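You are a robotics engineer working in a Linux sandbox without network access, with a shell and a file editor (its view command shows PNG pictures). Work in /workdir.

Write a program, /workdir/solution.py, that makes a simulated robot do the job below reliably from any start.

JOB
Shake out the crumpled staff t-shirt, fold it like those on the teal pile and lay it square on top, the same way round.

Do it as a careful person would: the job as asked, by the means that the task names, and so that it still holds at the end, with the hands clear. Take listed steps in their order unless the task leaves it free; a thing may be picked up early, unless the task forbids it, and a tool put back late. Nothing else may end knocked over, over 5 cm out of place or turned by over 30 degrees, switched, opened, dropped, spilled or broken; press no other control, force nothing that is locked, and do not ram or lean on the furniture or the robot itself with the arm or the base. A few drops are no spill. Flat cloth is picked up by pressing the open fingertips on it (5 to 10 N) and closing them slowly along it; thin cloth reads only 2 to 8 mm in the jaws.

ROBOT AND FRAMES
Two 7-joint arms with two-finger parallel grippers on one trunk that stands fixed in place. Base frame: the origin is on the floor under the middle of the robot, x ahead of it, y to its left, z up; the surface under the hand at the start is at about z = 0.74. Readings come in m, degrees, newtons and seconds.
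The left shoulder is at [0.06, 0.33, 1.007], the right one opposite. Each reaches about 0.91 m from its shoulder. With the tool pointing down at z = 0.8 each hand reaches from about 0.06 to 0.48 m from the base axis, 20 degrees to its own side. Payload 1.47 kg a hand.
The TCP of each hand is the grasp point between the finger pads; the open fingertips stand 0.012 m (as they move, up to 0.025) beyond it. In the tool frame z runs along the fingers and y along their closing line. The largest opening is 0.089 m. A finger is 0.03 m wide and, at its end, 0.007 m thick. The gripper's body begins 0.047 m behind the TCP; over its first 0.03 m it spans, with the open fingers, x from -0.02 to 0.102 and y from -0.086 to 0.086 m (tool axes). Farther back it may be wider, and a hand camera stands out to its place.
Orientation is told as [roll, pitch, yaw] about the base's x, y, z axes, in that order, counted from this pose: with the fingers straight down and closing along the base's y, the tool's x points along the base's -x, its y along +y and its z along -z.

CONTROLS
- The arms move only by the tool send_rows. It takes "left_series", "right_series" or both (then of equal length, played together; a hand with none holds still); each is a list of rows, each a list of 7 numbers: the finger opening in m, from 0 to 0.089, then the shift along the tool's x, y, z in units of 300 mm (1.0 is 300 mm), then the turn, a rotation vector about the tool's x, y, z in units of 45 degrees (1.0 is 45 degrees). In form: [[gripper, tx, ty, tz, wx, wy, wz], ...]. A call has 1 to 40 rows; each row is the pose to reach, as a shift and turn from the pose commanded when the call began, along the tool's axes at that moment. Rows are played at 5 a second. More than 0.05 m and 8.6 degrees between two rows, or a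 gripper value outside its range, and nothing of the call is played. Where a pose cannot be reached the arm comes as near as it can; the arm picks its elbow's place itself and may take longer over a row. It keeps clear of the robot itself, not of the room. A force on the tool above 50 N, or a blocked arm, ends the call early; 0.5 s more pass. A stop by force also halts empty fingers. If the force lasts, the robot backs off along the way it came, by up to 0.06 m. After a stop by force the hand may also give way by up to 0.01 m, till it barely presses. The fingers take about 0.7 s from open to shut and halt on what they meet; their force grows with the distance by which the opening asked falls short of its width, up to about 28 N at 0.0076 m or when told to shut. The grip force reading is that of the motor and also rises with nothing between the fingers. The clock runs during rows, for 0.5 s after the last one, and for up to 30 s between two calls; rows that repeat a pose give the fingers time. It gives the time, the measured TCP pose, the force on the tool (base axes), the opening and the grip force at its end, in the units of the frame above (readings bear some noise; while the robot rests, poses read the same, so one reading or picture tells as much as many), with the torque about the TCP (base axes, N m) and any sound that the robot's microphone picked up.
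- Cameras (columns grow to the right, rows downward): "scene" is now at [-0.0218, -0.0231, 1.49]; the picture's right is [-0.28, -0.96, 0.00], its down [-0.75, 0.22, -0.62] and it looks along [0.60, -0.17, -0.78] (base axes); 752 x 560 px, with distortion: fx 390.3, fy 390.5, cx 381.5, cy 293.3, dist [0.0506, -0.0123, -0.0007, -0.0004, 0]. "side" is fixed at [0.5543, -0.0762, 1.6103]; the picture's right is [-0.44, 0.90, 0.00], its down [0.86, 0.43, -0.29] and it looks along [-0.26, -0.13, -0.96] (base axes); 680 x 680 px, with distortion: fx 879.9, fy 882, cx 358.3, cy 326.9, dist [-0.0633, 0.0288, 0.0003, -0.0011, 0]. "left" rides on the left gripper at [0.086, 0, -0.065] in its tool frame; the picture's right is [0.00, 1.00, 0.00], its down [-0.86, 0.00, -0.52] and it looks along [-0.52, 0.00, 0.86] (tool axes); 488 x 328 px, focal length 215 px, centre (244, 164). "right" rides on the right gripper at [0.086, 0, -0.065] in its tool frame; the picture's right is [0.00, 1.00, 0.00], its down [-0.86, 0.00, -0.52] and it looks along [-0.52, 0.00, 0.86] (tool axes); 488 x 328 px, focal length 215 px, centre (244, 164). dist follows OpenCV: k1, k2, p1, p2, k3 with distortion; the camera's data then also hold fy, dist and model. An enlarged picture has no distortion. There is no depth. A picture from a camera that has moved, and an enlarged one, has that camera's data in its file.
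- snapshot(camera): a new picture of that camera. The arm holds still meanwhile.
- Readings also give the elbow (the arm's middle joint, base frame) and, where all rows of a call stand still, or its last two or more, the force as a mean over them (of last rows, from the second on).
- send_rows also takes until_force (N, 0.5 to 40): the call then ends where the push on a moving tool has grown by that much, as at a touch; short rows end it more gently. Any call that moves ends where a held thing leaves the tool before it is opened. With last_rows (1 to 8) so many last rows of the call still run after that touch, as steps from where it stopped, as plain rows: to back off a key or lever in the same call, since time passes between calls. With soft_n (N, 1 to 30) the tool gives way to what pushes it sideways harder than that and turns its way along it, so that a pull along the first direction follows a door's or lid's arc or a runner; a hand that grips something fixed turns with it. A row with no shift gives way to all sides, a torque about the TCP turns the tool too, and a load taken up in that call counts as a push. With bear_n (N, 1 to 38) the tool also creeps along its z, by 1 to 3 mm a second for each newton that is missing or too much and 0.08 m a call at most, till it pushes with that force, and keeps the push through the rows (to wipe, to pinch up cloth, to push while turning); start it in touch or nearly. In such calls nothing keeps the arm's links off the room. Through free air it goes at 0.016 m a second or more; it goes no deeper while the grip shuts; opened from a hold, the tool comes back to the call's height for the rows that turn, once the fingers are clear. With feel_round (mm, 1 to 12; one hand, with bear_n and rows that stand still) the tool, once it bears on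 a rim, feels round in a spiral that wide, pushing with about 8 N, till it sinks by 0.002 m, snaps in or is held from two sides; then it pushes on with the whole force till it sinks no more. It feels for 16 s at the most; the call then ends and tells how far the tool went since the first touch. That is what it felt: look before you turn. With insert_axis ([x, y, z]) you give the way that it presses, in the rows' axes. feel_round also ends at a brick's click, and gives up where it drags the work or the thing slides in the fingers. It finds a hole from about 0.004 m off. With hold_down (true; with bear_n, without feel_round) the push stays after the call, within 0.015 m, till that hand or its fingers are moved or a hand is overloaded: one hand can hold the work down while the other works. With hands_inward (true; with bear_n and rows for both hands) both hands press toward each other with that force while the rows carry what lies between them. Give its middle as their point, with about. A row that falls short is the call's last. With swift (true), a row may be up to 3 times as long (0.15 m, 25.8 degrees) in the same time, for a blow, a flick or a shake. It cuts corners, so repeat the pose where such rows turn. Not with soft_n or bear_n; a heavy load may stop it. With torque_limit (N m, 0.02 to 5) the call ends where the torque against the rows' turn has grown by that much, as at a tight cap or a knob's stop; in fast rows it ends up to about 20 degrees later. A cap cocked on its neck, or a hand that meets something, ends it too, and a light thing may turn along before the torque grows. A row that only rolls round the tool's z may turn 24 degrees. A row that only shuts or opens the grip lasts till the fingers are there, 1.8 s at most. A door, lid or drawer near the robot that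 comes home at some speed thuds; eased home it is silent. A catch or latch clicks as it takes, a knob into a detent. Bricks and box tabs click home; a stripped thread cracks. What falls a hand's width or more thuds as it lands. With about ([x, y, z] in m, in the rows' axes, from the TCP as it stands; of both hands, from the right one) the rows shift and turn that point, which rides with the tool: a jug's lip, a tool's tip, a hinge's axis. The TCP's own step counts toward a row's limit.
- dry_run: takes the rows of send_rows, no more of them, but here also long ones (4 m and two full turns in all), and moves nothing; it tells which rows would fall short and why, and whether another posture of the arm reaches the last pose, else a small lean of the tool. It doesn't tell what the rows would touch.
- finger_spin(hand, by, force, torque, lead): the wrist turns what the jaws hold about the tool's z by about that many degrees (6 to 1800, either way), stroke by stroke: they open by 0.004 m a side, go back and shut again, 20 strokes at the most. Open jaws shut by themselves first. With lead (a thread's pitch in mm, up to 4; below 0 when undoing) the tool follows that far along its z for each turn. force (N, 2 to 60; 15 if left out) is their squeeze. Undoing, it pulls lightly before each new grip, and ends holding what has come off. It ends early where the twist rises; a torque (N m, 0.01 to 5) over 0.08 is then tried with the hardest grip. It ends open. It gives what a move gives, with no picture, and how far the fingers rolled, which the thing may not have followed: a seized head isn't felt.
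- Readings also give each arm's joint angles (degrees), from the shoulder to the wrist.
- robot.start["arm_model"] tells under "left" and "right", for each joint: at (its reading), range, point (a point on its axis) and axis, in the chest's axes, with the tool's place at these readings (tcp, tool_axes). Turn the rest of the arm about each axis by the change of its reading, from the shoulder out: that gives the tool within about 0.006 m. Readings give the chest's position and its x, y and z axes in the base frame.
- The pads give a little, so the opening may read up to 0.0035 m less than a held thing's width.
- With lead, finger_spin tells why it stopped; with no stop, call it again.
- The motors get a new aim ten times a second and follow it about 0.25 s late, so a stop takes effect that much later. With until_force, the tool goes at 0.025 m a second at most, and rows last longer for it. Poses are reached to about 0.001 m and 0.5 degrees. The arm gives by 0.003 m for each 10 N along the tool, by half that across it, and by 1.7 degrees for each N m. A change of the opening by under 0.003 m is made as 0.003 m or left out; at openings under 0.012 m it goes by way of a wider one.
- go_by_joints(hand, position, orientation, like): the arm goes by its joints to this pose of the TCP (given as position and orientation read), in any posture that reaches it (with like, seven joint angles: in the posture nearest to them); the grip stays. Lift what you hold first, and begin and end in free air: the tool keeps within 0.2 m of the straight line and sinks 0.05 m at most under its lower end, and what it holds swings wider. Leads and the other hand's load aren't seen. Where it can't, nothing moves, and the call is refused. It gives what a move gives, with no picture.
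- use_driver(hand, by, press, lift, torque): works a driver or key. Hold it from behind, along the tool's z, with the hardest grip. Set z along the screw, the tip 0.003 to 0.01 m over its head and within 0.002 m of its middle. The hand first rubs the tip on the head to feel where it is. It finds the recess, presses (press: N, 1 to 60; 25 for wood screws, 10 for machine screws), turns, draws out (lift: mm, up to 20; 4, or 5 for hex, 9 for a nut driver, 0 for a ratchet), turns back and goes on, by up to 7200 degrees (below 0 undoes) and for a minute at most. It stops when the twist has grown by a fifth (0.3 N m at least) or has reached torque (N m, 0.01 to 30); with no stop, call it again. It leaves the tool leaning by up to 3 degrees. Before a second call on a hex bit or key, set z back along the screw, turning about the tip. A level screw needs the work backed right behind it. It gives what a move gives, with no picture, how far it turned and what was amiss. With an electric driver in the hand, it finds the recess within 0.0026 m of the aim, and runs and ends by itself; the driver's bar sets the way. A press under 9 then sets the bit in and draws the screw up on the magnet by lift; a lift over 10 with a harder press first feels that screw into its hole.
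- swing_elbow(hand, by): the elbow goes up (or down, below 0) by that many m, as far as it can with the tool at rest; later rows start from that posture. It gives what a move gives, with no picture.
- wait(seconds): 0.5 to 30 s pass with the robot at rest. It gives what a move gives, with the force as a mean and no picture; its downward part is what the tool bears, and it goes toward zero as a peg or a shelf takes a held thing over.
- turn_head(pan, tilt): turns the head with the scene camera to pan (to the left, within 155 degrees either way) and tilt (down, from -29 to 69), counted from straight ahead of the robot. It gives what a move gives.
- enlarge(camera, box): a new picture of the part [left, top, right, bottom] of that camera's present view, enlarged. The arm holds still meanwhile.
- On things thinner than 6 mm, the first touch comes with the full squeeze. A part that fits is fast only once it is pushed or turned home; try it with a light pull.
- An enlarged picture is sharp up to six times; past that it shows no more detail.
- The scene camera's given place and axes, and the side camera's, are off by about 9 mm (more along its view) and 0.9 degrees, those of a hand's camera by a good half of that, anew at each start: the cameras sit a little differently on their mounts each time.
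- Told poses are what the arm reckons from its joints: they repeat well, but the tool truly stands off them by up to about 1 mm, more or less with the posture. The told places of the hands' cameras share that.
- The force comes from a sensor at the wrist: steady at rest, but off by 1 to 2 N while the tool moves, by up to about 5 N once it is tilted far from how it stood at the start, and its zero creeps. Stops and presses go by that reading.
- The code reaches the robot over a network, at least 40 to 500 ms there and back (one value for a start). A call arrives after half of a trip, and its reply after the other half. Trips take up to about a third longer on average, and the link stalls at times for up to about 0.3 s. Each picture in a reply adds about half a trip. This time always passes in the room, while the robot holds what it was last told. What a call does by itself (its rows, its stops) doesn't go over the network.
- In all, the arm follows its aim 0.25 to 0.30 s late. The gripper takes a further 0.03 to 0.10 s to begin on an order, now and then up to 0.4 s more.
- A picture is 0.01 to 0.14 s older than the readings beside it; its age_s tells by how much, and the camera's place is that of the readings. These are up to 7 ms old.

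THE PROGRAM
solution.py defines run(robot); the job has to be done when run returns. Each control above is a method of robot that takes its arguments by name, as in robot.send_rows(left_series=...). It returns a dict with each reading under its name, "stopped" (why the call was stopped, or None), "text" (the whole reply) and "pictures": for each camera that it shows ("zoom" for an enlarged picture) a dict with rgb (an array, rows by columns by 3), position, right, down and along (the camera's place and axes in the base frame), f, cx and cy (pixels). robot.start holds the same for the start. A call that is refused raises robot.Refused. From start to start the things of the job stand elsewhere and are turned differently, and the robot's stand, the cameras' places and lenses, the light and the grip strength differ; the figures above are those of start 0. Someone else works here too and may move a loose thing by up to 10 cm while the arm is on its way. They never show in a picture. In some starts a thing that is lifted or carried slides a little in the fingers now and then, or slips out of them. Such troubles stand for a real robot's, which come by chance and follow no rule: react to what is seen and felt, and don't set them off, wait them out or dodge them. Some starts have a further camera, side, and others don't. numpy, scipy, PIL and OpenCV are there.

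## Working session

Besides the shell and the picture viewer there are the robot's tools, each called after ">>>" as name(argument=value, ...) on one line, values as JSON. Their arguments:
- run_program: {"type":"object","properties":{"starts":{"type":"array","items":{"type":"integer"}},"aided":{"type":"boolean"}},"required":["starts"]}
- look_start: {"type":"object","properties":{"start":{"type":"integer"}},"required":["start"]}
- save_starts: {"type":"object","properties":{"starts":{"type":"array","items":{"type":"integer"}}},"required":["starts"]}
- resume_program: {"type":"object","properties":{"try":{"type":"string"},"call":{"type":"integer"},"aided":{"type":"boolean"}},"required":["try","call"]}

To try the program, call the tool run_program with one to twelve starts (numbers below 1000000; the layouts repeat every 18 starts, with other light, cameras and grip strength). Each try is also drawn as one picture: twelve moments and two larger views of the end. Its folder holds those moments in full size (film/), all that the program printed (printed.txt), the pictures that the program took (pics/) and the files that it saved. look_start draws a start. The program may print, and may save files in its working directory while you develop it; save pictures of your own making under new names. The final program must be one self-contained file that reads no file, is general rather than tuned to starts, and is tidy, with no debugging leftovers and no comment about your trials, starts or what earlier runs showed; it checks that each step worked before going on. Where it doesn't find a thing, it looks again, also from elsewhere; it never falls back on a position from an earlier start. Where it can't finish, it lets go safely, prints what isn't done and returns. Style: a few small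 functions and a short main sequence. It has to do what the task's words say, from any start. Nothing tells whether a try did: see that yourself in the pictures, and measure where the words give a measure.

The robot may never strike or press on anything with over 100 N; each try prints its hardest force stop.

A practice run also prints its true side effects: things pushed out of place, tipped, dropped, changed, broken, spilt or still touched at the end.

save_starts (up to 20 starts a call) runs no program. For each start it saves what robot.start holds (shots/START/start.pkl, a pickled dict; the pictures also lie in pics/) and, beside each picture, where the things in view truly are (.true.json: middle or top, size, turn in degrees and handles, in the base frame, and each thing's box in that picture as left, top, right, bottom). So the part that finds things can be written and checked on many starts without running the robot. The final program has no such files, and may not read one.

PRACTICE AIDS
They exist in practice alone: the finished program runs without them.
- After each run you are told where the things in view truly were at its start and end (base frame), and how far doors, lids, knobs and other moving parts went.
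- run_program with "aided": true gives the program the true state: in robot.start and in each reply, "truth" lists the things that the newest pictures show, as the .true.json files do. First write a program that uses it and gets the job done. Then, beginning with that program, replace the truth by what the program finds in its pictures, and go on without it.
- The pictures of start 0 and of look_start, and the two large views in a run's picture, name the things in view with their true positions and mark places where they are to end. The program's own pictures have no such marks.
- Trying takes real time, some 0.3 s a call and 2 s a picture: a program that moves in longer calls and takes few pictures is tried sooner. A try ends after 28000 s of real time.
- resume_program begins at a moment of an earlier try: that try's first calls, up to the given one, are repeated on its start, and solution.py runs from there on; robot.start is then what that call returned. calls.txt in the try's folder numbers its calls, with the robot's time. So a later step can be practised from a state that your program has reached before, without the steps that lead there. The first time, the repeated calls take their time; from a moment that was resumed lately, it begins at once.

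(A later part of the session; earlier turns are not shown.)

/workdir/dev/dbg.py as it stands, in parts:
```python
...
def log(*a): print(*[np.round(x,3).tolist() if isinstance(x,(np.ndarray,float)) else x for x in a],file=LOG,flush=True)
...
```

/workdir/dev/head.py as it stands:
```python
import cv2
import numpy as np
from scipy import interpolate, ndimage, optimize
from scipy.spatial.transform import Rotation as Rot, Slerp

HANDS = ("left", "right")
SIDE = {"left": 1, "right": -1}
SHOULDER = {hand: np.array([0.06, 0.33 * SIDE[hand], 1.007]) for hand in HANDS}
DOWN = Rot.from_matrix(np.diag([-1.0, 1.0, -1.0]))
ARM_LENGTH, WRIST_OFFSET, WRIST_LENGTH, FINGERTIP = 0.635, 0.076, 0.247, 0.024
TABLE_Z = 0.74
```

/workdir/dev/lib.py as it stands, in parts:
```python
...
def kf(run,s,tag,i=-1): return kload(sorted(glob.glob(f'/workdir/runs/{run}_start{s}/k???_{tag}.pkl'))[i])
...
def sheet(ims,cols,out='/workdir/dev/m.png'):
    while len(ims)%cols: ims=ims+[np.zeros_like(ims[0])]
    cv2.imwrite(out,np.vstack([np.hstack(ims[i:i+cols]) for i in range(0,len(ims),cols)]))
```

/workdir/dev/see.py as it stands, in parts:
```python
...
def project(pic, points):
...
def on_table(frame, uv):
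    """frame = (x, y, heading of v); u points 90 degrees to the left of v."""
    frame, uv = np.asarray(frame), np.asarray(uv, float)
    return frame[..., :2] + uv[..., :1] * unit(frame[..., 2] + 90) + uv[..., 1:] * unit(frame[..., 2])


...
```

```bash
cd /workdir; for s in 41 40 37 47 42 52 39 38 49 45 44 48; do echo "== $s $(head -1 runs/011_start$s/log.txt)"; grep "^span\|^hem\|^missed\|untwist\|^line\|^pile\|^aside" runs/011_start$s/log.txt | cut -c1-100 | tr '\n' ';'; echo; done; python3 dev/kv.py 011 "[41,40,37,47,42,52]" lay,half,hang2,dz "res=0.0022,w=0.8,raw=('hang2','dz')"
```

```text
== 41 5 {'tilt': 0, 'bite': 0.035, 'w': 0.05, 'f': 7, 'mid': 0.36, 'still': 1, 'step': 0.035, 'shakes2': 0, 'lead': 0.03, 'slack': 0.003}
span 0.734;span 0.661;hem [1.098, 0.083, 175.148] 0.004 0.396;pile [0.425, -0.183, 181.454];line [0.454, 0.248, 183.933] [0.285, 0.101] [0.631, 0.125];aside 3.0;
== 40 14 {'tilt': 0, 'bite': 0.035, 'w': 0.05, 'f': 7, 'mid': 0.36, 'still': 1, 'step': 0.035, 'shakes2': 0, 'lead': 0.03, 'slack': 0.003}
span 0.664;hem [1.059, 0.153, 179.561] 0.002 0.416;pile [0.425, -0.184, 181.79];line [0.424, 0.252, 179.284] [0.261, 0.119] [0.59, 0.115];aside 0.0;
== 37 4 {'tilt': 0, 'bite': 0.045, 'w': 0.06, 'f': 7, 'mid': 0.36, 'still': 0, 'step': 0.046, 'shakes2': 0, 'lead': 0.05, 'slack': 0.003}
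span 0.715;span 0.681;hem [1.058, 0.125, 177.344] 0.004 0.42;pile [0.423, -0.187, 181.79];line [0.432, 0.256, 179.284] [0.261, 0.122] [0.591, 0.118];aside 0.0;
== 47 11 {'tilt': 0, 'bite': 0.055, 'w': 0.07, 'f': 7, 'mid': 0.36, 'still': 1, 'step': 0.08, 'shakes2': 1, 'lead': 0.03, 'slack': 0.003}
span 0.68;hem [1.056, 0.045, 180.884] 0.003 0.414;pile [0.438, -0.182, 180.895];line [0.438, 0.244, 179.642] [0.265, 0.109] [0.598, 0.107];aside 0.0;
== 42 6 {'tilt': 5, 'bite': 0.045, 'w': 0.06, 'f': 10, 'mid': 0.36, 'still': 1, 'step': 0.035, 'shakes2': 0, 'lead': 0.05, 'slack': 0.003}
span 0.651;hem [1.071, 0.351, 179.365] 0.003 0.41;untwist refused right;pile [0.412, -0.18, 181.342];line [0.428, 0.266, 180.0] [0.271, 0.127] [0.599, 0.127];aside 0.0;
== 52 10 {'tilt': 0, 'bite': 0.035, 'w': 0.05, 'f': 7, 'mid': 0.36, 'still': 1, 'step': 0.035, 'shakes2': 0, 'lead': 0.03, 'slack': 0.003}
span 0.666;hem [1.063, 0.269, 181.471] 0.004 0.422;untwist refused right;pile [0.424, -0.178, 181.342];line [0.422, 0.256, 180.0] [0.269, 0.12] [0.6, 0.12];aside 0.0;
== 39 11 {'tilt': 0, 'bite': 0.055, 'w': 0.07, 'f': 7, 'mid': 0.36, 'still': 1, 'step': 0.08, 'shakes2': 1, 'lead': 0.03, 'slack': 0.003}
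span 0.74;span 0.66;hem [1.13, 0.062, 178.346] 0.003 0.402;
== 38 13 {'tilt': 5, 'bite': 0.045, 'w': 0.06, 'f': 7, 'mid': 0.36, 'still': 1, 'step': 0.035, 'shakes2': 0, 'lead': 0.04, 'slack': 0.003}
span 0.665;hem [1.099, 0.045, 178.018] 0.003 0.414;pile [0.457, -0.198, 180.895];line [0.432, 0.246, 180.716] [0.263, 0.108] [0.596, 0.112];aside 0.0;
== 49 14 {'tilt': 0, 'bite': 0.035, 'w': 0.05, 'f': 7, 'mid': 0.36, 'still': 1, 'step': 0.035, 'shakes2': 0, 'lead': 0.03, 'slack': 0.003}
span 0.767;span 0.644;hem [1.143, 0.056, 177.301] 0.006 0.395;
== 45 0 {'tilt': 0, 'bite': 0.035, 'w': 0.05, 'f': 7, 'mid': 0.36, 'still': 1, 'step': 0.035, 'shakes2': 0, 'lead': 0.03, 'slack': 0.003}
span 0.672;hem [1.079, 0.031, 177.672] 0.003 0.416;pile [0.507, -0.214, 180.895];line [0.476, 0.222, 178.926] [0.313, 0.09] [0.647, 0.084];aside 0.0;
== 44 8 {'tilt': 0, 'bite': 0.045, 'w': 0.06, 'f': 7, 'mid': 0.36, 'still': 0, 'step': 0.08, 'shakes2': 1, 'lead': 0.05, 'slack': 0.003}
span 0.656;hem [1.109, -0.001, 179.267] 0.002 0.418;pile [0.555, -0.228, 181.79];line [0.536, 0.202, 180.0] [0.369, 0.069] [0.703, 0.069];aside 15.0;
== 48 0 {'tilt': 0, 'bite': 0.035, 'w': 0.05, 'f': 7, 'mid': 0.36, 'still': 1, 'step': 0.035, 'shakes2': 0, 'lead': 0.03, 'slack': 0.003}
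span 0.648;hem [1.098, -0.068, 177.545] 0.003 0.417;pile [0.565, -0.247, 182.236];line [0.592, 0.158, 179.284] [0.417, 0.027] [0.751, 0.022];aside 33.0;
```

View /workdir/dev/m.png

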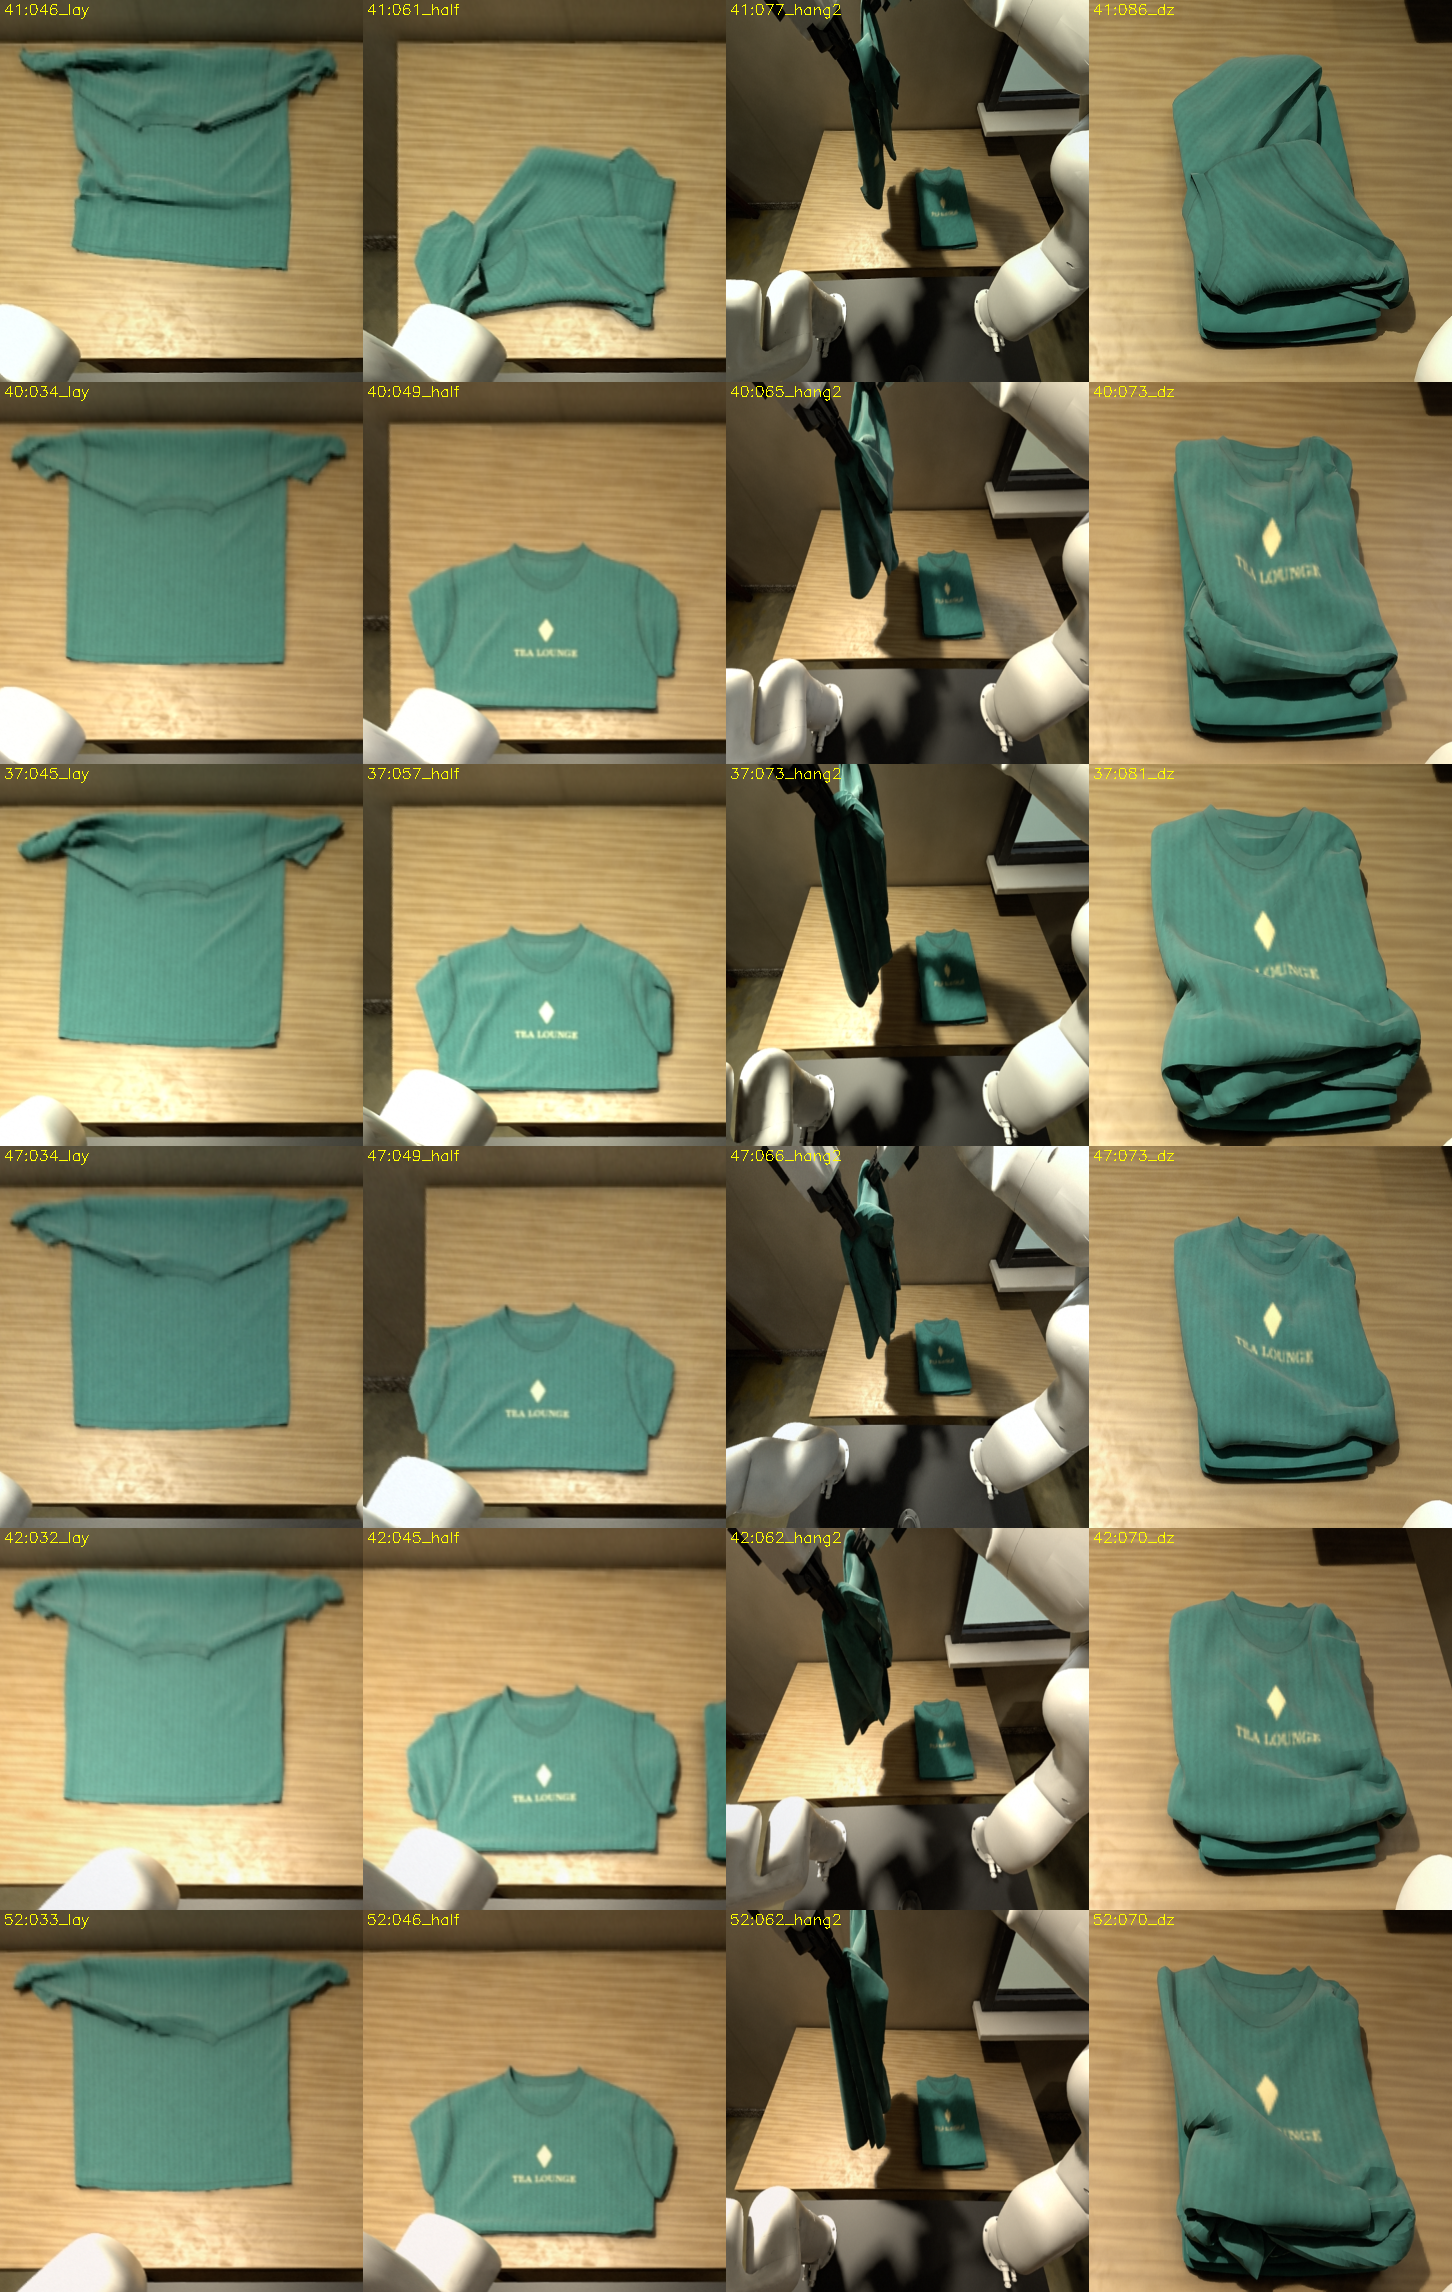

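```bash
cd /workdir && python3 dev/kv.py 011 "[39,38,49,45,44,48]" lay,half,hang2,dz "res=0.0022,w=0.8,raw=('hang2','dz')"; for s in 40 47 42 38 44 45; do echo "== $s"; grep -A40 "^half target" runs/011_start$s/log.txt | grep "TRUE" | sed -n '1p;3,5p' | cut -c1-200;  grep -A22 "^aside" runs/011_start$s/log.txt | grep send_rows | cut -c1-150 | head -9; done
```

```text
== 40
   TRUE [[0.534, 0.497, 0.749], [0.54, 0.029, 0.742], [0.453, 0.014, 0.741], [0.494, 0.489, 0.744]] [0.608, 0.244, 0.742] 0.51 0.765
   TRUE [[0.538, 0.494, 0.747], [0.555, 0.032, 0.745], [0.455, 0.013, 0.741], [0.495, 0.488, 0.744]] [0.593, 0.235, 0.756] 0.47 0.815
   TRUE [[0.505, 0.073, 0.911], [0.546, 0.1, 1.214], [0.46, 0.079, 1.114], [0.505, 0.162, 0.847]] [0.588, 0.151, 1.223] 0.12 1.336
   TRUE [[0.501, -0.232, 0.782], [0.548, -0.229, 0.781], [0.482, -0.151, 0.798], [0.526, -0.207, 0.78]] [0.607, -0.198, 0.781] 0.26 0.846
57 send_rows 156.3 r5 | l [0.362, 0.118, 0.878] F[0.5, 0.5, -0.1] o0.0485 | r [0.579, 0.115, 0.875] F[0.3, 0.5, -0.3] o0.0496 
60 send_rows 162.7 r9 | l [0.271, 0.119, 0.755] F[0.4, 0.0, 0.1] o0.0485 | r [0.581, 0.115, 0.757] F[0.0, 0.4, -0.4] o0.0496 
61 send_rows 166.6 r51 | l [0.297, 0.117, 0.745] F[-2.2, 0.0, 8.3] o0.0036 | r [0.558, 0.116, 0.745] F[1.9, 0.7, 6.5] o0.0029 
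62 send_rows 168.8 r28 | l [0.297, 0.118, 0.797] F[0.2, 0.1, -0.1] o0.0032 | r [0.556, 0.115, 0.792] F[-0.1, 0.7, -0.4] o0.0029 
64 send_rows 172.7 r44 | l [0.3, 0.117, 1.309] F[1.4, -0.9, -0.7] o0.0032 | r [0.557, 0.126, 1.309] F[-1.9, 2.0, -1.1] o0.0029 
66 send_rows 176.8 r38 | l [0.312, -0.267, 1.288] F[2.1, -1.1, -0.2] o0.0036 | r [0.569, -0.259, 1.29] F[-2.0, 1.3, -1.2] o0.0029 
67 send_rows 183.8 r81 | l [0.314, -0.308, 0.804] F[1.7, -0.3, 1.0] o0.0036 | r [0.569, -0.298, 0.803] F[-0.8, 0.7, -1.1] o0.0029 
68 send_rows 185.2 r15 | l [0.313, -0.308, 0.804] F[0.9, -0.5, 0.8] o0.0448 | r [0.57, -0.298, 0.803] F[-0.2, 0.7, -0.6] o0.0448 
69 send_rows 188.8 r13 | l [0.314, 0.016, 1.0] F[1.3, -0.4, 0.4] o0.0448 | r [0.57, -0.184, 1.001] F[-0.3, 0.7, -1.1] o0.0452 
== 47
   TRUE [[0.579, 0.488, 0.744], [0.552, 0.07, 0.742], [0.478, -0.013, 0.741], [0.452, 0.503, 0.74]] [0.611, 0.242, 0.742] 0.51 0.763
   TRUE [[0.578, 0.476, 0.744], [0.551, 0.073, 0.745], [0.476, -0.003, 0.741], [0.452, 0.501, 0.741]] [0.588, 0.224, 0.756] 0.45 0.822
   TRUE [[0.479, 0.06, 0.989], [0.531, 0.082, 1.219], [0.433, 0.04, 1.131], [0.527, 0.16, 0.86]] [0.581, 0.107, 1.238] 0.11 1.347
   TRUE [[0.501, -0.166, 0.784], [0.537, -0.248, 0.781], [0.443, -0.217, 0.793], [0.549, -0.169, 0.78]] [0.609, -0.203, 0.781] 0.3 0.828
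57 send_rows 157.1 r6 | l [0.361, 0.108, 0.877] F[-0.2, -0.2, -0.2] o0.0695 | r [0.576, 0.108, 0.879] F[-0.1, 0.0, -0.1] o0.0695 
60 send_rows 162.8 r4 | l [0.284, 0.108, 0.755] F[-0.2, -0.1, -0.2] o0.0695 | r [0.578, 0.107, 0.755] F[-0.4, 0.3, -0.4] o0.0695 
61 send_rows 166.3 r42 | l [0.32, 0.108, 0.745] F[-1.2, 0.4, 5.9] o0.0077 | r [0.546, 0.11, 0.745] F[0.9, 1.1, 6.5] o0.0059 
62 send_rows 168.5 r31 | l [0.32, 0.109, 0.797] F[-0.3, -0.1, -0.4] o0.0077 | r [0.543, 0.108, 0.794] F[-0.6, 0.3, -0.2] o0.0055 
64 send_rows 172.4 r58 | l [0.323, 0.107, 1.309] F[-0.2, 0.1, -0.6] o0.0077 | r [0.542, 0.112, 1.309] F[-0.2, -0.1, -0.7] o0.0055 
65 send_rows 174.8 r34 | l [0.32, 0.109, 1.309] F[0.1, -0.2, -0.9] o0.0077 | r [0.543, 0.113, 1.309] F[0.0, 0.2, -0.6] o0.0055 
67 send_rows 178.8 r47 | l [0.326, -0.263, 1.289] F[-0.2, 0.4, -0.8] o0.0077 | r [0.548, -0.26, 1.289] F[0.0, 0.2, -0.9] o0.0055 
68 send_rows 185.9 r111 | l [0.328, -0.305, 0.805] F[-0.4, 0.1, -0.4] o0.0077 | r [0.549, -0.301, 0.804] F[-0.3, 0.8, 0.4] o0.0055 
69 send_rows 187.2 r20 | l [0.328, -0.305, 0.804] F[-0.5, 0.1, 0.1] o0.0444 | r [0.549, -0.301, 0.804] F[-0.1, 0.1, 0.0] o0.0444 
== 42
   TRUE [[0.56, 0.513, 0.742], [0.57, 0.022, 0.745], [0.461, 0.018, 0.741], [0.466, 0.518, 0.741]] [0.61, 0.267, 0.742] 0.51 0.768
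   TRUE [[0.556, 0.506, 0.742], [0.571, 0.046, 0.754], [0.461, 0.018, 0.741], [0.463, 0.516, 0.741]] [0.599, 0.257, 0.762] 0.47 0.827
   TRUE [[0.462, 0.08, 0.987], [0.513, 0.114, 1.22], [0.416, 0.061, 1.134], [0.461, 0.155, 0.862]] [0.55, 0.132, 1.234] 0.12 1.349
   TRUE [[0.508, -0.171, 0.782], [0.519, -0.25, 0.781], [0.434, -0.184, 0.793], [0.495, -0.173, 0.78]] [0.587, -0.202, 0.781] 0.31 0.825
54 send_rows 164.2 r6 | l [0.358, 0.126, 0.878] F[0.1, 0.1, -0.1] o0.0611 | r [0.587, 0.127, 0.877] F[-0.4, 0.0, -0.2] o0.0588 
57 send_rows 171.8 r2 | l [0.286, 0.129, 0.756] F[0.4, -0.5, -0.2] o0.0611 | r [0.584, 0.127, 0.757] F[-0.1, 0.5, 0.2] o0.0588 
58 send_rows 175.4 r42 | l [0.318, 0.126, 0.745] F[-1.9, -0.5, 8.3] o0.0056 | r [0.557, 0.129, 0.745] F[1.8, -0.3, 10.1] o0.0044 
59 send_rows 178.3 r39 | l [0.317, 0.128, 0.796] F[0.4, 0.2, -0.7] o0.0044 | r [0.554, 0.128, 0.79] F[-0.6, 0.3, 0.1] o0.0041 
61 send_rows 182.7 r48 | l [0.285, 0.127, 1.309] F[-0.2, -0.4, -0.7] o0.0044 | r [0.52, 0.133, 1.308] F[-0.3, 0.4, -0.4] o0.0041 
63 send_rows 187.3 r45 | l [0.292, -0.262, 1.289] F[0.8, -0.5, -1.8] o0.0044 | r [0.53, -0.257, 1.291] F[0.1, -0.1, -0.6] o0.0041 
64 send_rows 194.8 r112 | l [0.295, -0.307, 0.805] F[0.2, 0.1, -0.4] o0.0044 | r [0.529, -0.3, 0.804] F[-0.3, 0.8, 0.3] o0.0041 
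65 send_rows 196.4 r26 | l [0.295, -0.306, 0.804] F[0.0, -0.2, -0.5] o0.0444 | r [0.529, -0.3, 0.805] F[-0.2, 0.5, 0.4] o0.0444 
66 send_rows 200.3 r23 | l [0.297, 0.02, 1.0] F[0.4, -0.3, -0.7] o0.0444 | r [0.53, -0.18, 1.0] F[0.1, 0.4, 0.2] o0.0444 
== 38
   TRUE [[0.541, 0.492, 0.743], [0.529, 0.035, 0.742], [0.473, 0.009, 0.741], [0.479, 0.506, 0.742]] [0.614, 0.243, 0.742] 0.51 0.766
   TRUE [[0.542, 0.487, 0.743], [0.544, 0.034, 0.75], [0.473, 0.009, 0.741], [0.479, 0.505, 0.743]] [0.592, 0.231, 0.758] 0.47 0.825
   TRUE [[0.481, 0.04, 0.97], [0.555, 0.083, 1.214], [0.46, 0.063, 1.127], [0.528, 0.13, 0.865]] [0.61, 0.11, 1.236] 0.11 1.344
   TRUE [[0.519, -0.221, 0.786], [0.528, -0.274, 0.787], [0.471, -0.197, 0.794], [0.554, -0.204, 0.78]] [0.635, -0.213, 0.781] 0.3 0.828
56 send_rows 152.3 r5 | l [0.361, 0.108, 0.877] F[0.2, 0.1, -0.2] o0.0607 | r [0.579, 0.113, 0.873] F[-0.1, 0.2, 0.2] o0.0588 
59 send_rows 157.8 r6 | l [0.278, 0.108, 0.756] F[0.5, -0.4, -0.2] o0.0607 | r [0.581, 0.113, 0.755] F[-0.2, 0.0, -1.0] o0.0588 
60 send_rows 161.1 r40 | l [0.309, 0.108, 0.744] F[-1.8, -0.1, 6.4] o0.0067 | r [0.553, 0.114, 0.745] F[1.7, 0.1, 6.7] o0.0048 
61 send_rows 162.3 r19 | l [0.309, 0.109, 0.797] F[0.7, -0.1, -0.3] o0.0043 | r [0.55, 0.112, 0.794] F[-0.6, 0.5, -0.2] o0.0048 
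63 send_rows 165.9 r48 | l [0.33, 0.109, 1.309] F[0.8, -0.3, -0.8] o0.0043 | r [0.573, 0.113, 1.309] F[-0.4, 0.1, -0.6] o0.0043 
65 send_rows 169.7 r37 | l [0.337, -0.279, 1.29] F[0.8, -0.5, -0.8] o0.0043 | r [0.576, -0.275, 1.288] F[-0.2, 0.2, -1.2] o0.0043 
66 send_rows 176.6 r90 | l [0.34, -0.32, 0.805] F[0.5, 0.2, 0.6] o0.0043 | r [0.579, -0.314, 0.804] F[-0.2, 0.6, -0.2] o0.0043 
67 send_rows 177.8 r20 | l [0.338, -0.321, 0.805] F[0.4, -0.2, -0.3] o0.0451 | r [0.579, -0.315, 0.804] F[-0.3, 0.2, 0.2] o0.0444 
68 send_rows 181.2 r23 | l [0.339, 0.002, 0.999] F[0.4, 0.0, -0.1] o0.0451 | r [0.579, -0.198, 1.001] F[-0.2, 0.3, 0.2] o0.0444 
== 44
   TRUE [[0.678, 0.45, 0.742], [0.662, 0.033, 0.741], [0.577, -0.056, 0.741], [0.578, 0.46, 0.644]] [0.713, 0.2, 0.742] 0.5 0.769
   TRUE [[0.676, 0.446, 0.742], [0.662, 0.036, 0.742], [0.576, -0.051, 0.741], [0.575, 0.463, 0.646]] [0.701, 0.19, 0.762] 0.45 0.819
   TRUE [[0.602, 0.013, 0.93], [0.67, 0.056, 1.226], [0.567, 0.015, 1.117], [0.607, 0.122, 0.835]] [0.697, 0.104, 1.21] 0.11 1.343
   TRUE [[0.624, -0.261, 0.781], [0.667, -0.305, 0.781], [0.581, -0.216, 0.787], [0.619, -0.254, 0.78]] [0.72, -0.234, 0.781] 0.27 0.852
54 send_rows 164.0 r6 | l [0.385, 0.07, 0.876] F[0.0, -0.2, 0.3] o0.0608 | r [0.687, 0.07, 0.877] F[-0.3, 0.0, -0.1] o0.059 
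57 send_rows 169.8 r10 | l [0.383, 0.071, 0.756] F[-0.1, -0.3, 0.0] o0.0608 | r [0.688, 0.071, 0.757] F[-0.2, 0.2, -0.1] o0.059 
58 send_rows 173.2 r36 | l [0.413, 0.069, 0.745] F[-2.3, -0.4, 6.4] o0.004 | r [0.661, 0.075, 0.747] F[1.7, 0.1, 6.9] o0.0036 
59 send_rows 175.4 r29 | l [0.413, 0.07, 0.796] F[0.1, 0.2, -0.2] o0.004 | r [0.659, 0.075, 0.792] F[0.0, 0.2, -0.1] o0.0032 
61 send_rows 179.2 r49 | l [0.43, 0.07, 1.309] F[0.1, -0.1, -1.3] o0.004 | r [0.672, 0.081, 1.308] F[0.2, -0.2, -0.3] o0.0032 
62 send_rows 181.7 r35 | l [0.427, 0.071, 1.31] F[0.1, -0.3, -0.8] o0.004 | r [0.672, 0.077, 1.309] F[0.1, 0.0, -0.7] o0.0032 
64 send_rows 185.9 r41 | l [0.44, -0.311, 1.288] F[0.4, -0.3, -0.3] o0.004 | r [0.684, -0.303, 1.289] F[-0.6, 0.2, -0.4] o0.0032 
65 send_rows 193.1 r90 | l [0.442, -0.35, 0.805] F[0.0, 0.1, 1.2] o0.004 | r [0.684, -0.342, 0.804] F[0.2, 0.6, -0.2] o0.0032 
66 send_rows 194.5 r15 | l [0.442, -0.35, 0.805] F[-0.2, -0.5, 0.2] o0.0446 | r [0.684, -0.341, 0.804] F[0.4, 0.2, -0.1] o0.0446 
== 45
   TRUE [[0.624, 0.463, 0.742], [0.614, 0.002, 0.745], [0.5, -0.023, 0.741], [0.549, 0.466, 0.744]] [0.66, 0.216, 0.742] 0.51 0.776
   TRUE [[0.623, 0.462, 0.742], [0.617, 0.005, 0.744], [0.502, -0.025, 0.741], [0.549, 0.465, 0.744]] [0.651, 0.206, 0.76] 0.48 0.812
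   TRUE [[0.395, 0.131, 0.819], [0.358, 0.037, 0.996], [0.515, 0.041, 1.112], [0.579, 0.118, 0.845]] [0.664, 0.087, 1.219] 0.13 1.335
   TRUE [[0.439, -0.299, 0.781], [0.343, -0.146, 0.782], [0.525, -0.188, 0.784], [0.597, -0.246, 0.78]] [0.687, -0.216, 0.781] 0.3 0.858
56 send_rows 162.8 r5 | l [0.36, 0.091, 0.876] F[0.2, -0.2, -0.1] o0.049 | r [0.636, 0.085, 0.877] F[0.0, -0.3, -0.1] o0.05 
59 send_rows 167.2 r5 | l [0.322, 0.09, 0.756] F[0.3, 0.0, 0.0] o0.049 | r [0.637, 0.085, 0.754] F[-0.1, -0.6, -0.7] o0.05 
60 send_rows 170.6 r37 | l [0.348, 0.088, 0.745] F[-1.9, 0.5, 8.0] o0.0037 | r [0.615, 0.086, 0.746] F[1.9, 0.0, 6.3] o0.0048 
61 send_rows 172.1 r21 | l [0.347, 0.089, 0.797] F[0.5, 0.1, 0.0] o0.0037 | r [0.613, 0.085, 0.792] F[-0.1, 0.0, -0.7] o0.0041 
63 send_rows 176.8 r47 | l [0.372, 0.091, 1.309] F[-0.2, 0.0, -1.3] o0.0037 | r [0.637, 0.095, 1.308] F[-0.5, 0.1, -0.5] o0.0037 
65 send_rows 181.0 r37 | l [0.377, -0.297, 1.289] F[-0.4, -0.2, -0.7] o0.0037 | r [0.643, -0.292, 1.29] F[-0.6, 0.1, -0.7] o0.0037 
66 send_rows 188.1 r96 | l [0.381, -0.336, 0.804] F[-0.2, 0.6, 0.3] o0.0037 | r [0.644, -0.332, 0.804] F[-0.3, 0.4, 0.2] o0.0031 
67 send_rows 189.9 r23 | l [0.38, -0.335, 0.804] F[-0.1, 0.1, 0.1] o0.0452 | r [0.644, -0.332, 0.804] F[0.1, -0.1, 0.0] o0.0452 
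68 send_rows 193.1 r17 | l [0.38, -0.014, 1.0] F[-0.2, -0.1, -0.1] o0.0452 | r [0.644, -0.215, 1.0] F[-0.3, -0.1, -0.2] o0.0452 
```

View /workdir/dev/m.png

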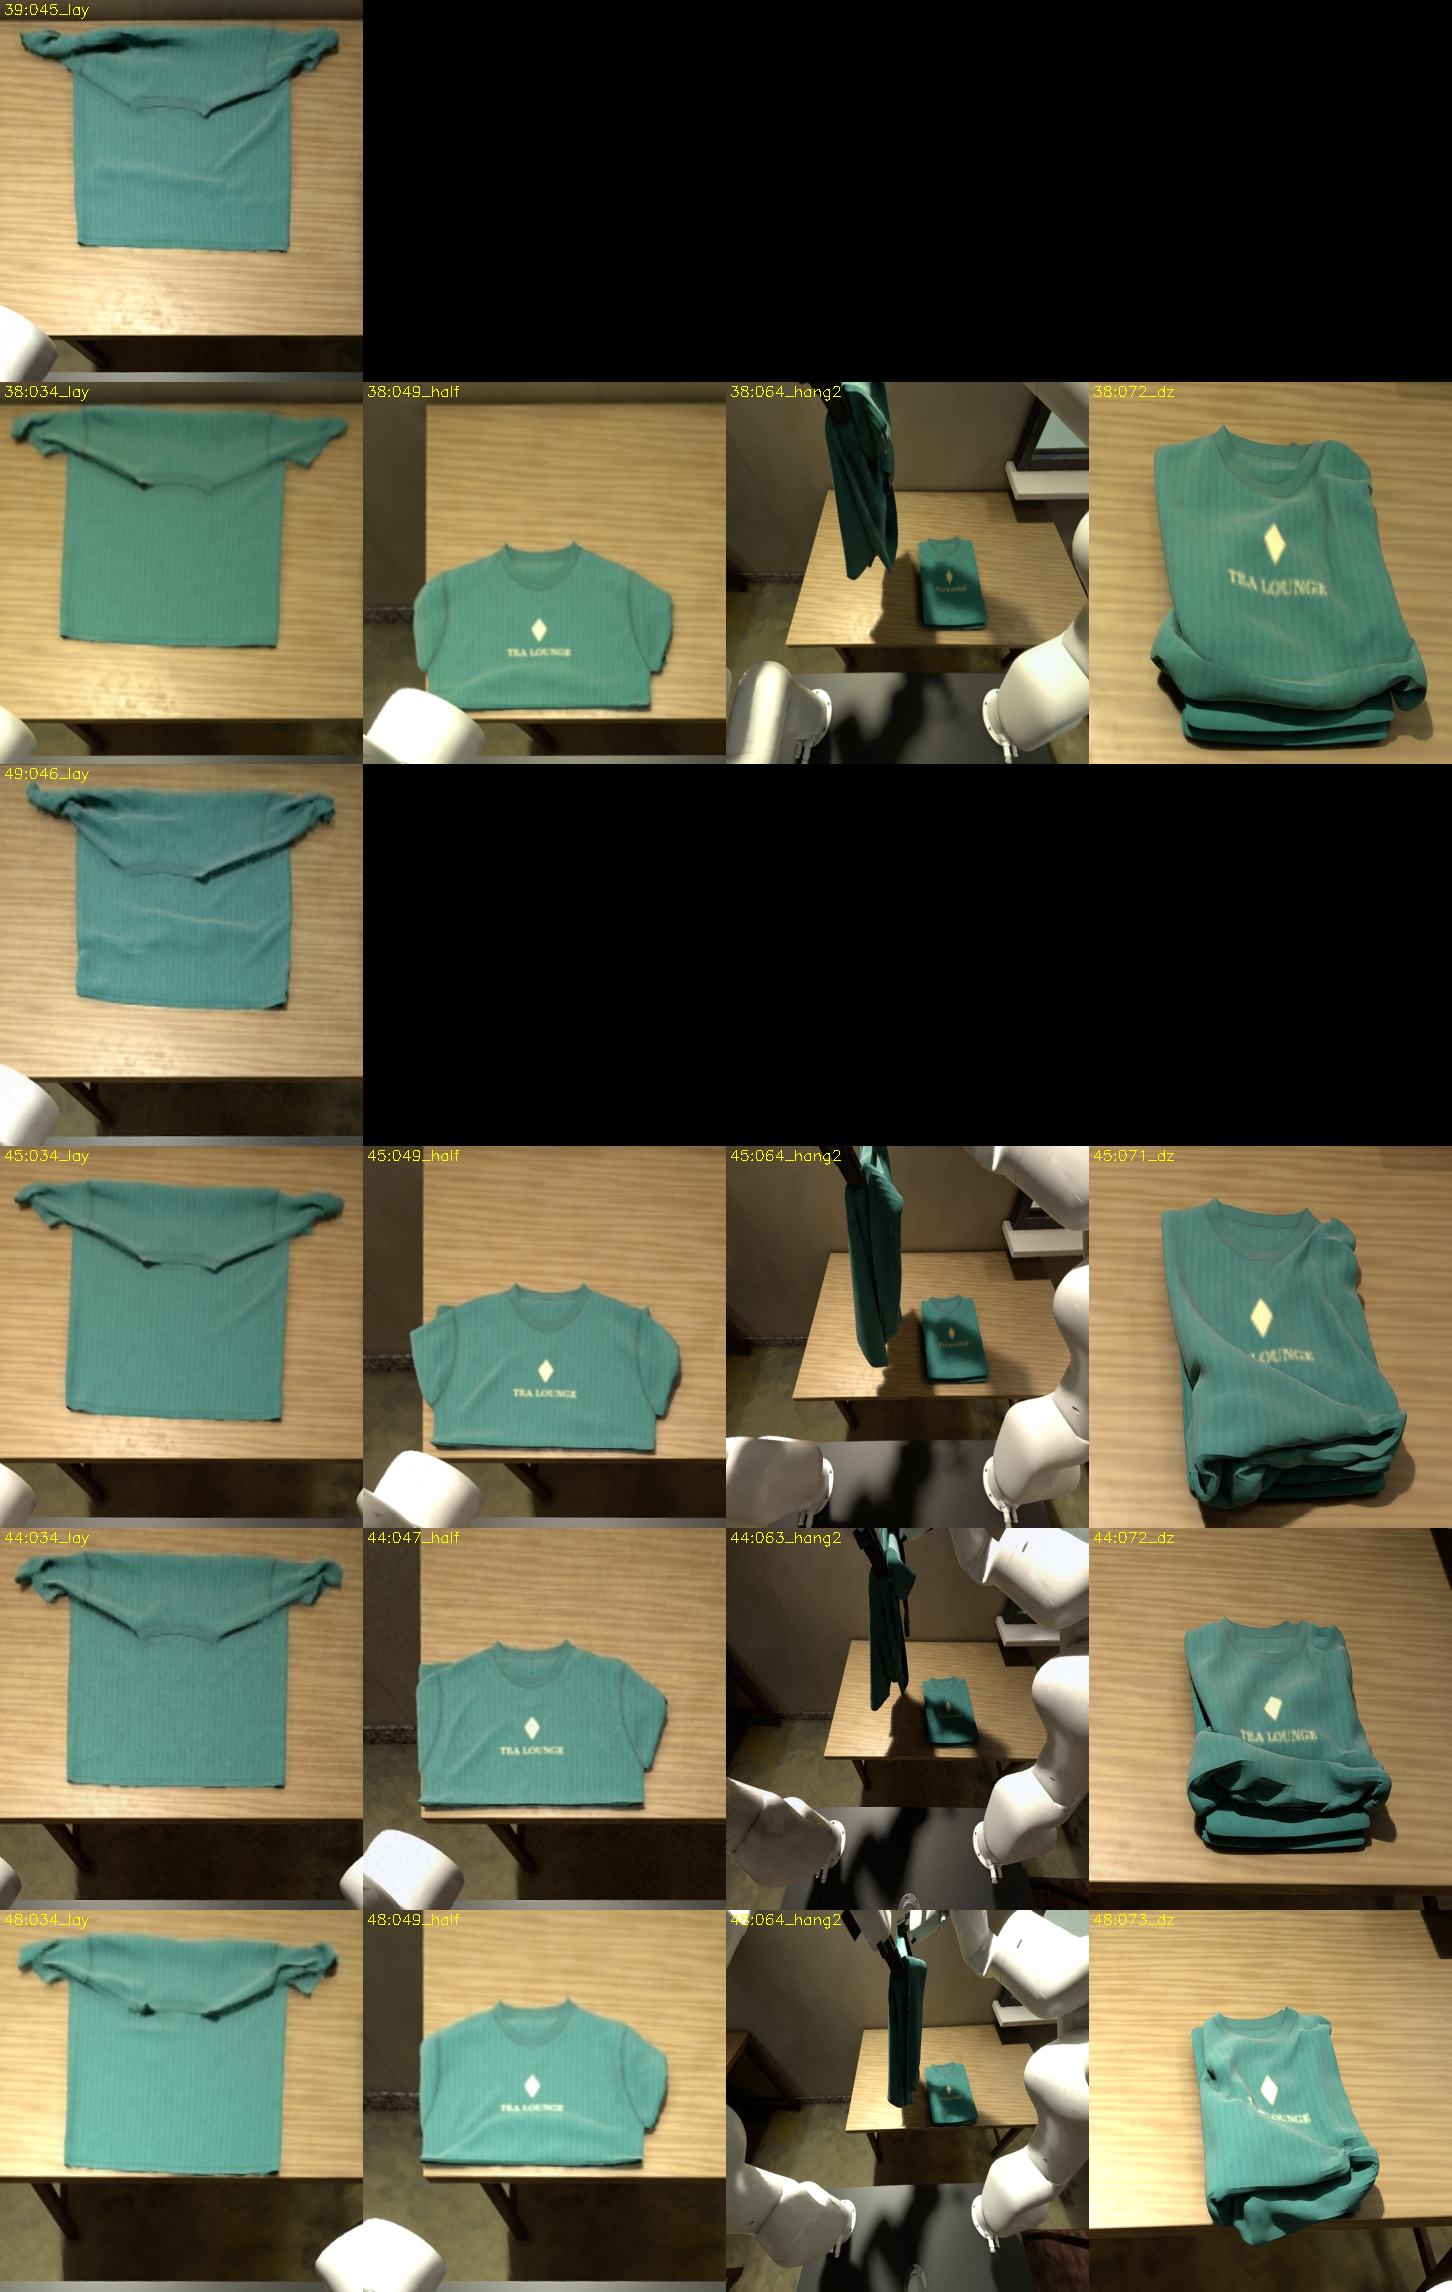

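```bash
cd /workdir && cat > dev/fin.py <<'E'
"""fin.py RUN "[starts]" [tag]: top view of the finished fold with the pile's outline"""
exec(open('/workdir/dev/lib.py').read())
run,starts=sys.argv[1],eval(sys.argv[2]); tag=sys.argv[3] if len(sys.argv)>3 else 'dz'; ims=[]
for s in starts:
    try: pic=kf(run,s,tag)
    except IndexError: continue
    L=open(f'/workdir/runs/{run}_start{s}/log.txt').read()
    fr=np.array(eval(re.findall(r'^pile (\[.*?\])',L,re.M)[-1] if tag!='ez' else re.findall(r'^scene (\[.*?\])',L,re.M)[-1])); r=0.001
    v,u=np.meshgrid(np.arange(-0.235,0.235,r),np.arange(-0.2,0.2,r),indexing='ij')
    P=on_table(fr,np.stack([u,v],-1)); uv=project(pic,np.concatenate([P,np.full(P.shape[:2]+(1,),0.795)],-1)).astype(np.float32)
    im=cv2.remap(np.ascontiguousarray(pic['rgb']),uv,None,cv2.INTER_CUBIC)[:,:,::-1].copy()
    cv2.rectangle(im,(200-135,235-183),(200+135,235+167),(0,0,255),1); cv2.putText(im,str(s),(3,14),0,0.5,(0,255,255),1); ims.append(im)
sheet(ims,4)
E
python3 dev/fin.py 011 "[47,42,38,44,40,37,45,52]"; ls runs/011_start47/film runs/011_start47/pics | head -50
```

```text
runs/011_start47/film:
00_0s.png
01_14s.png
02_21s.png
03_51s.png
04_63s.png
05_86s.png
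06_97s.png
07_117s.png
08_137s.png
09_169s.png
10_196s.png
11_216s.png

runs/011_start47/pics:
000_left.json
000_left.png
000_right.json
000_right.png
000_scene.json
000_scene.png
000_side.json
000_side.png
005_scene.json
005_scene.png
007_zoom.json
007_zoom.png
008_zoom.json
008_zoom.png
011_zoom.json
011_zoom.png
012_zoom.json
012_zoom.png
015_scene.json
015_scene.png
016_scene.json
016_scene.png
028_scene.json
028_scene.png
047_scene.json
047_scene.png
060_scene.json
060_scene.png
067_scene.json
067_scene.png
075_scene.json
075_scene.png
083_scene.json
083_scene.png
086_scene.json
```

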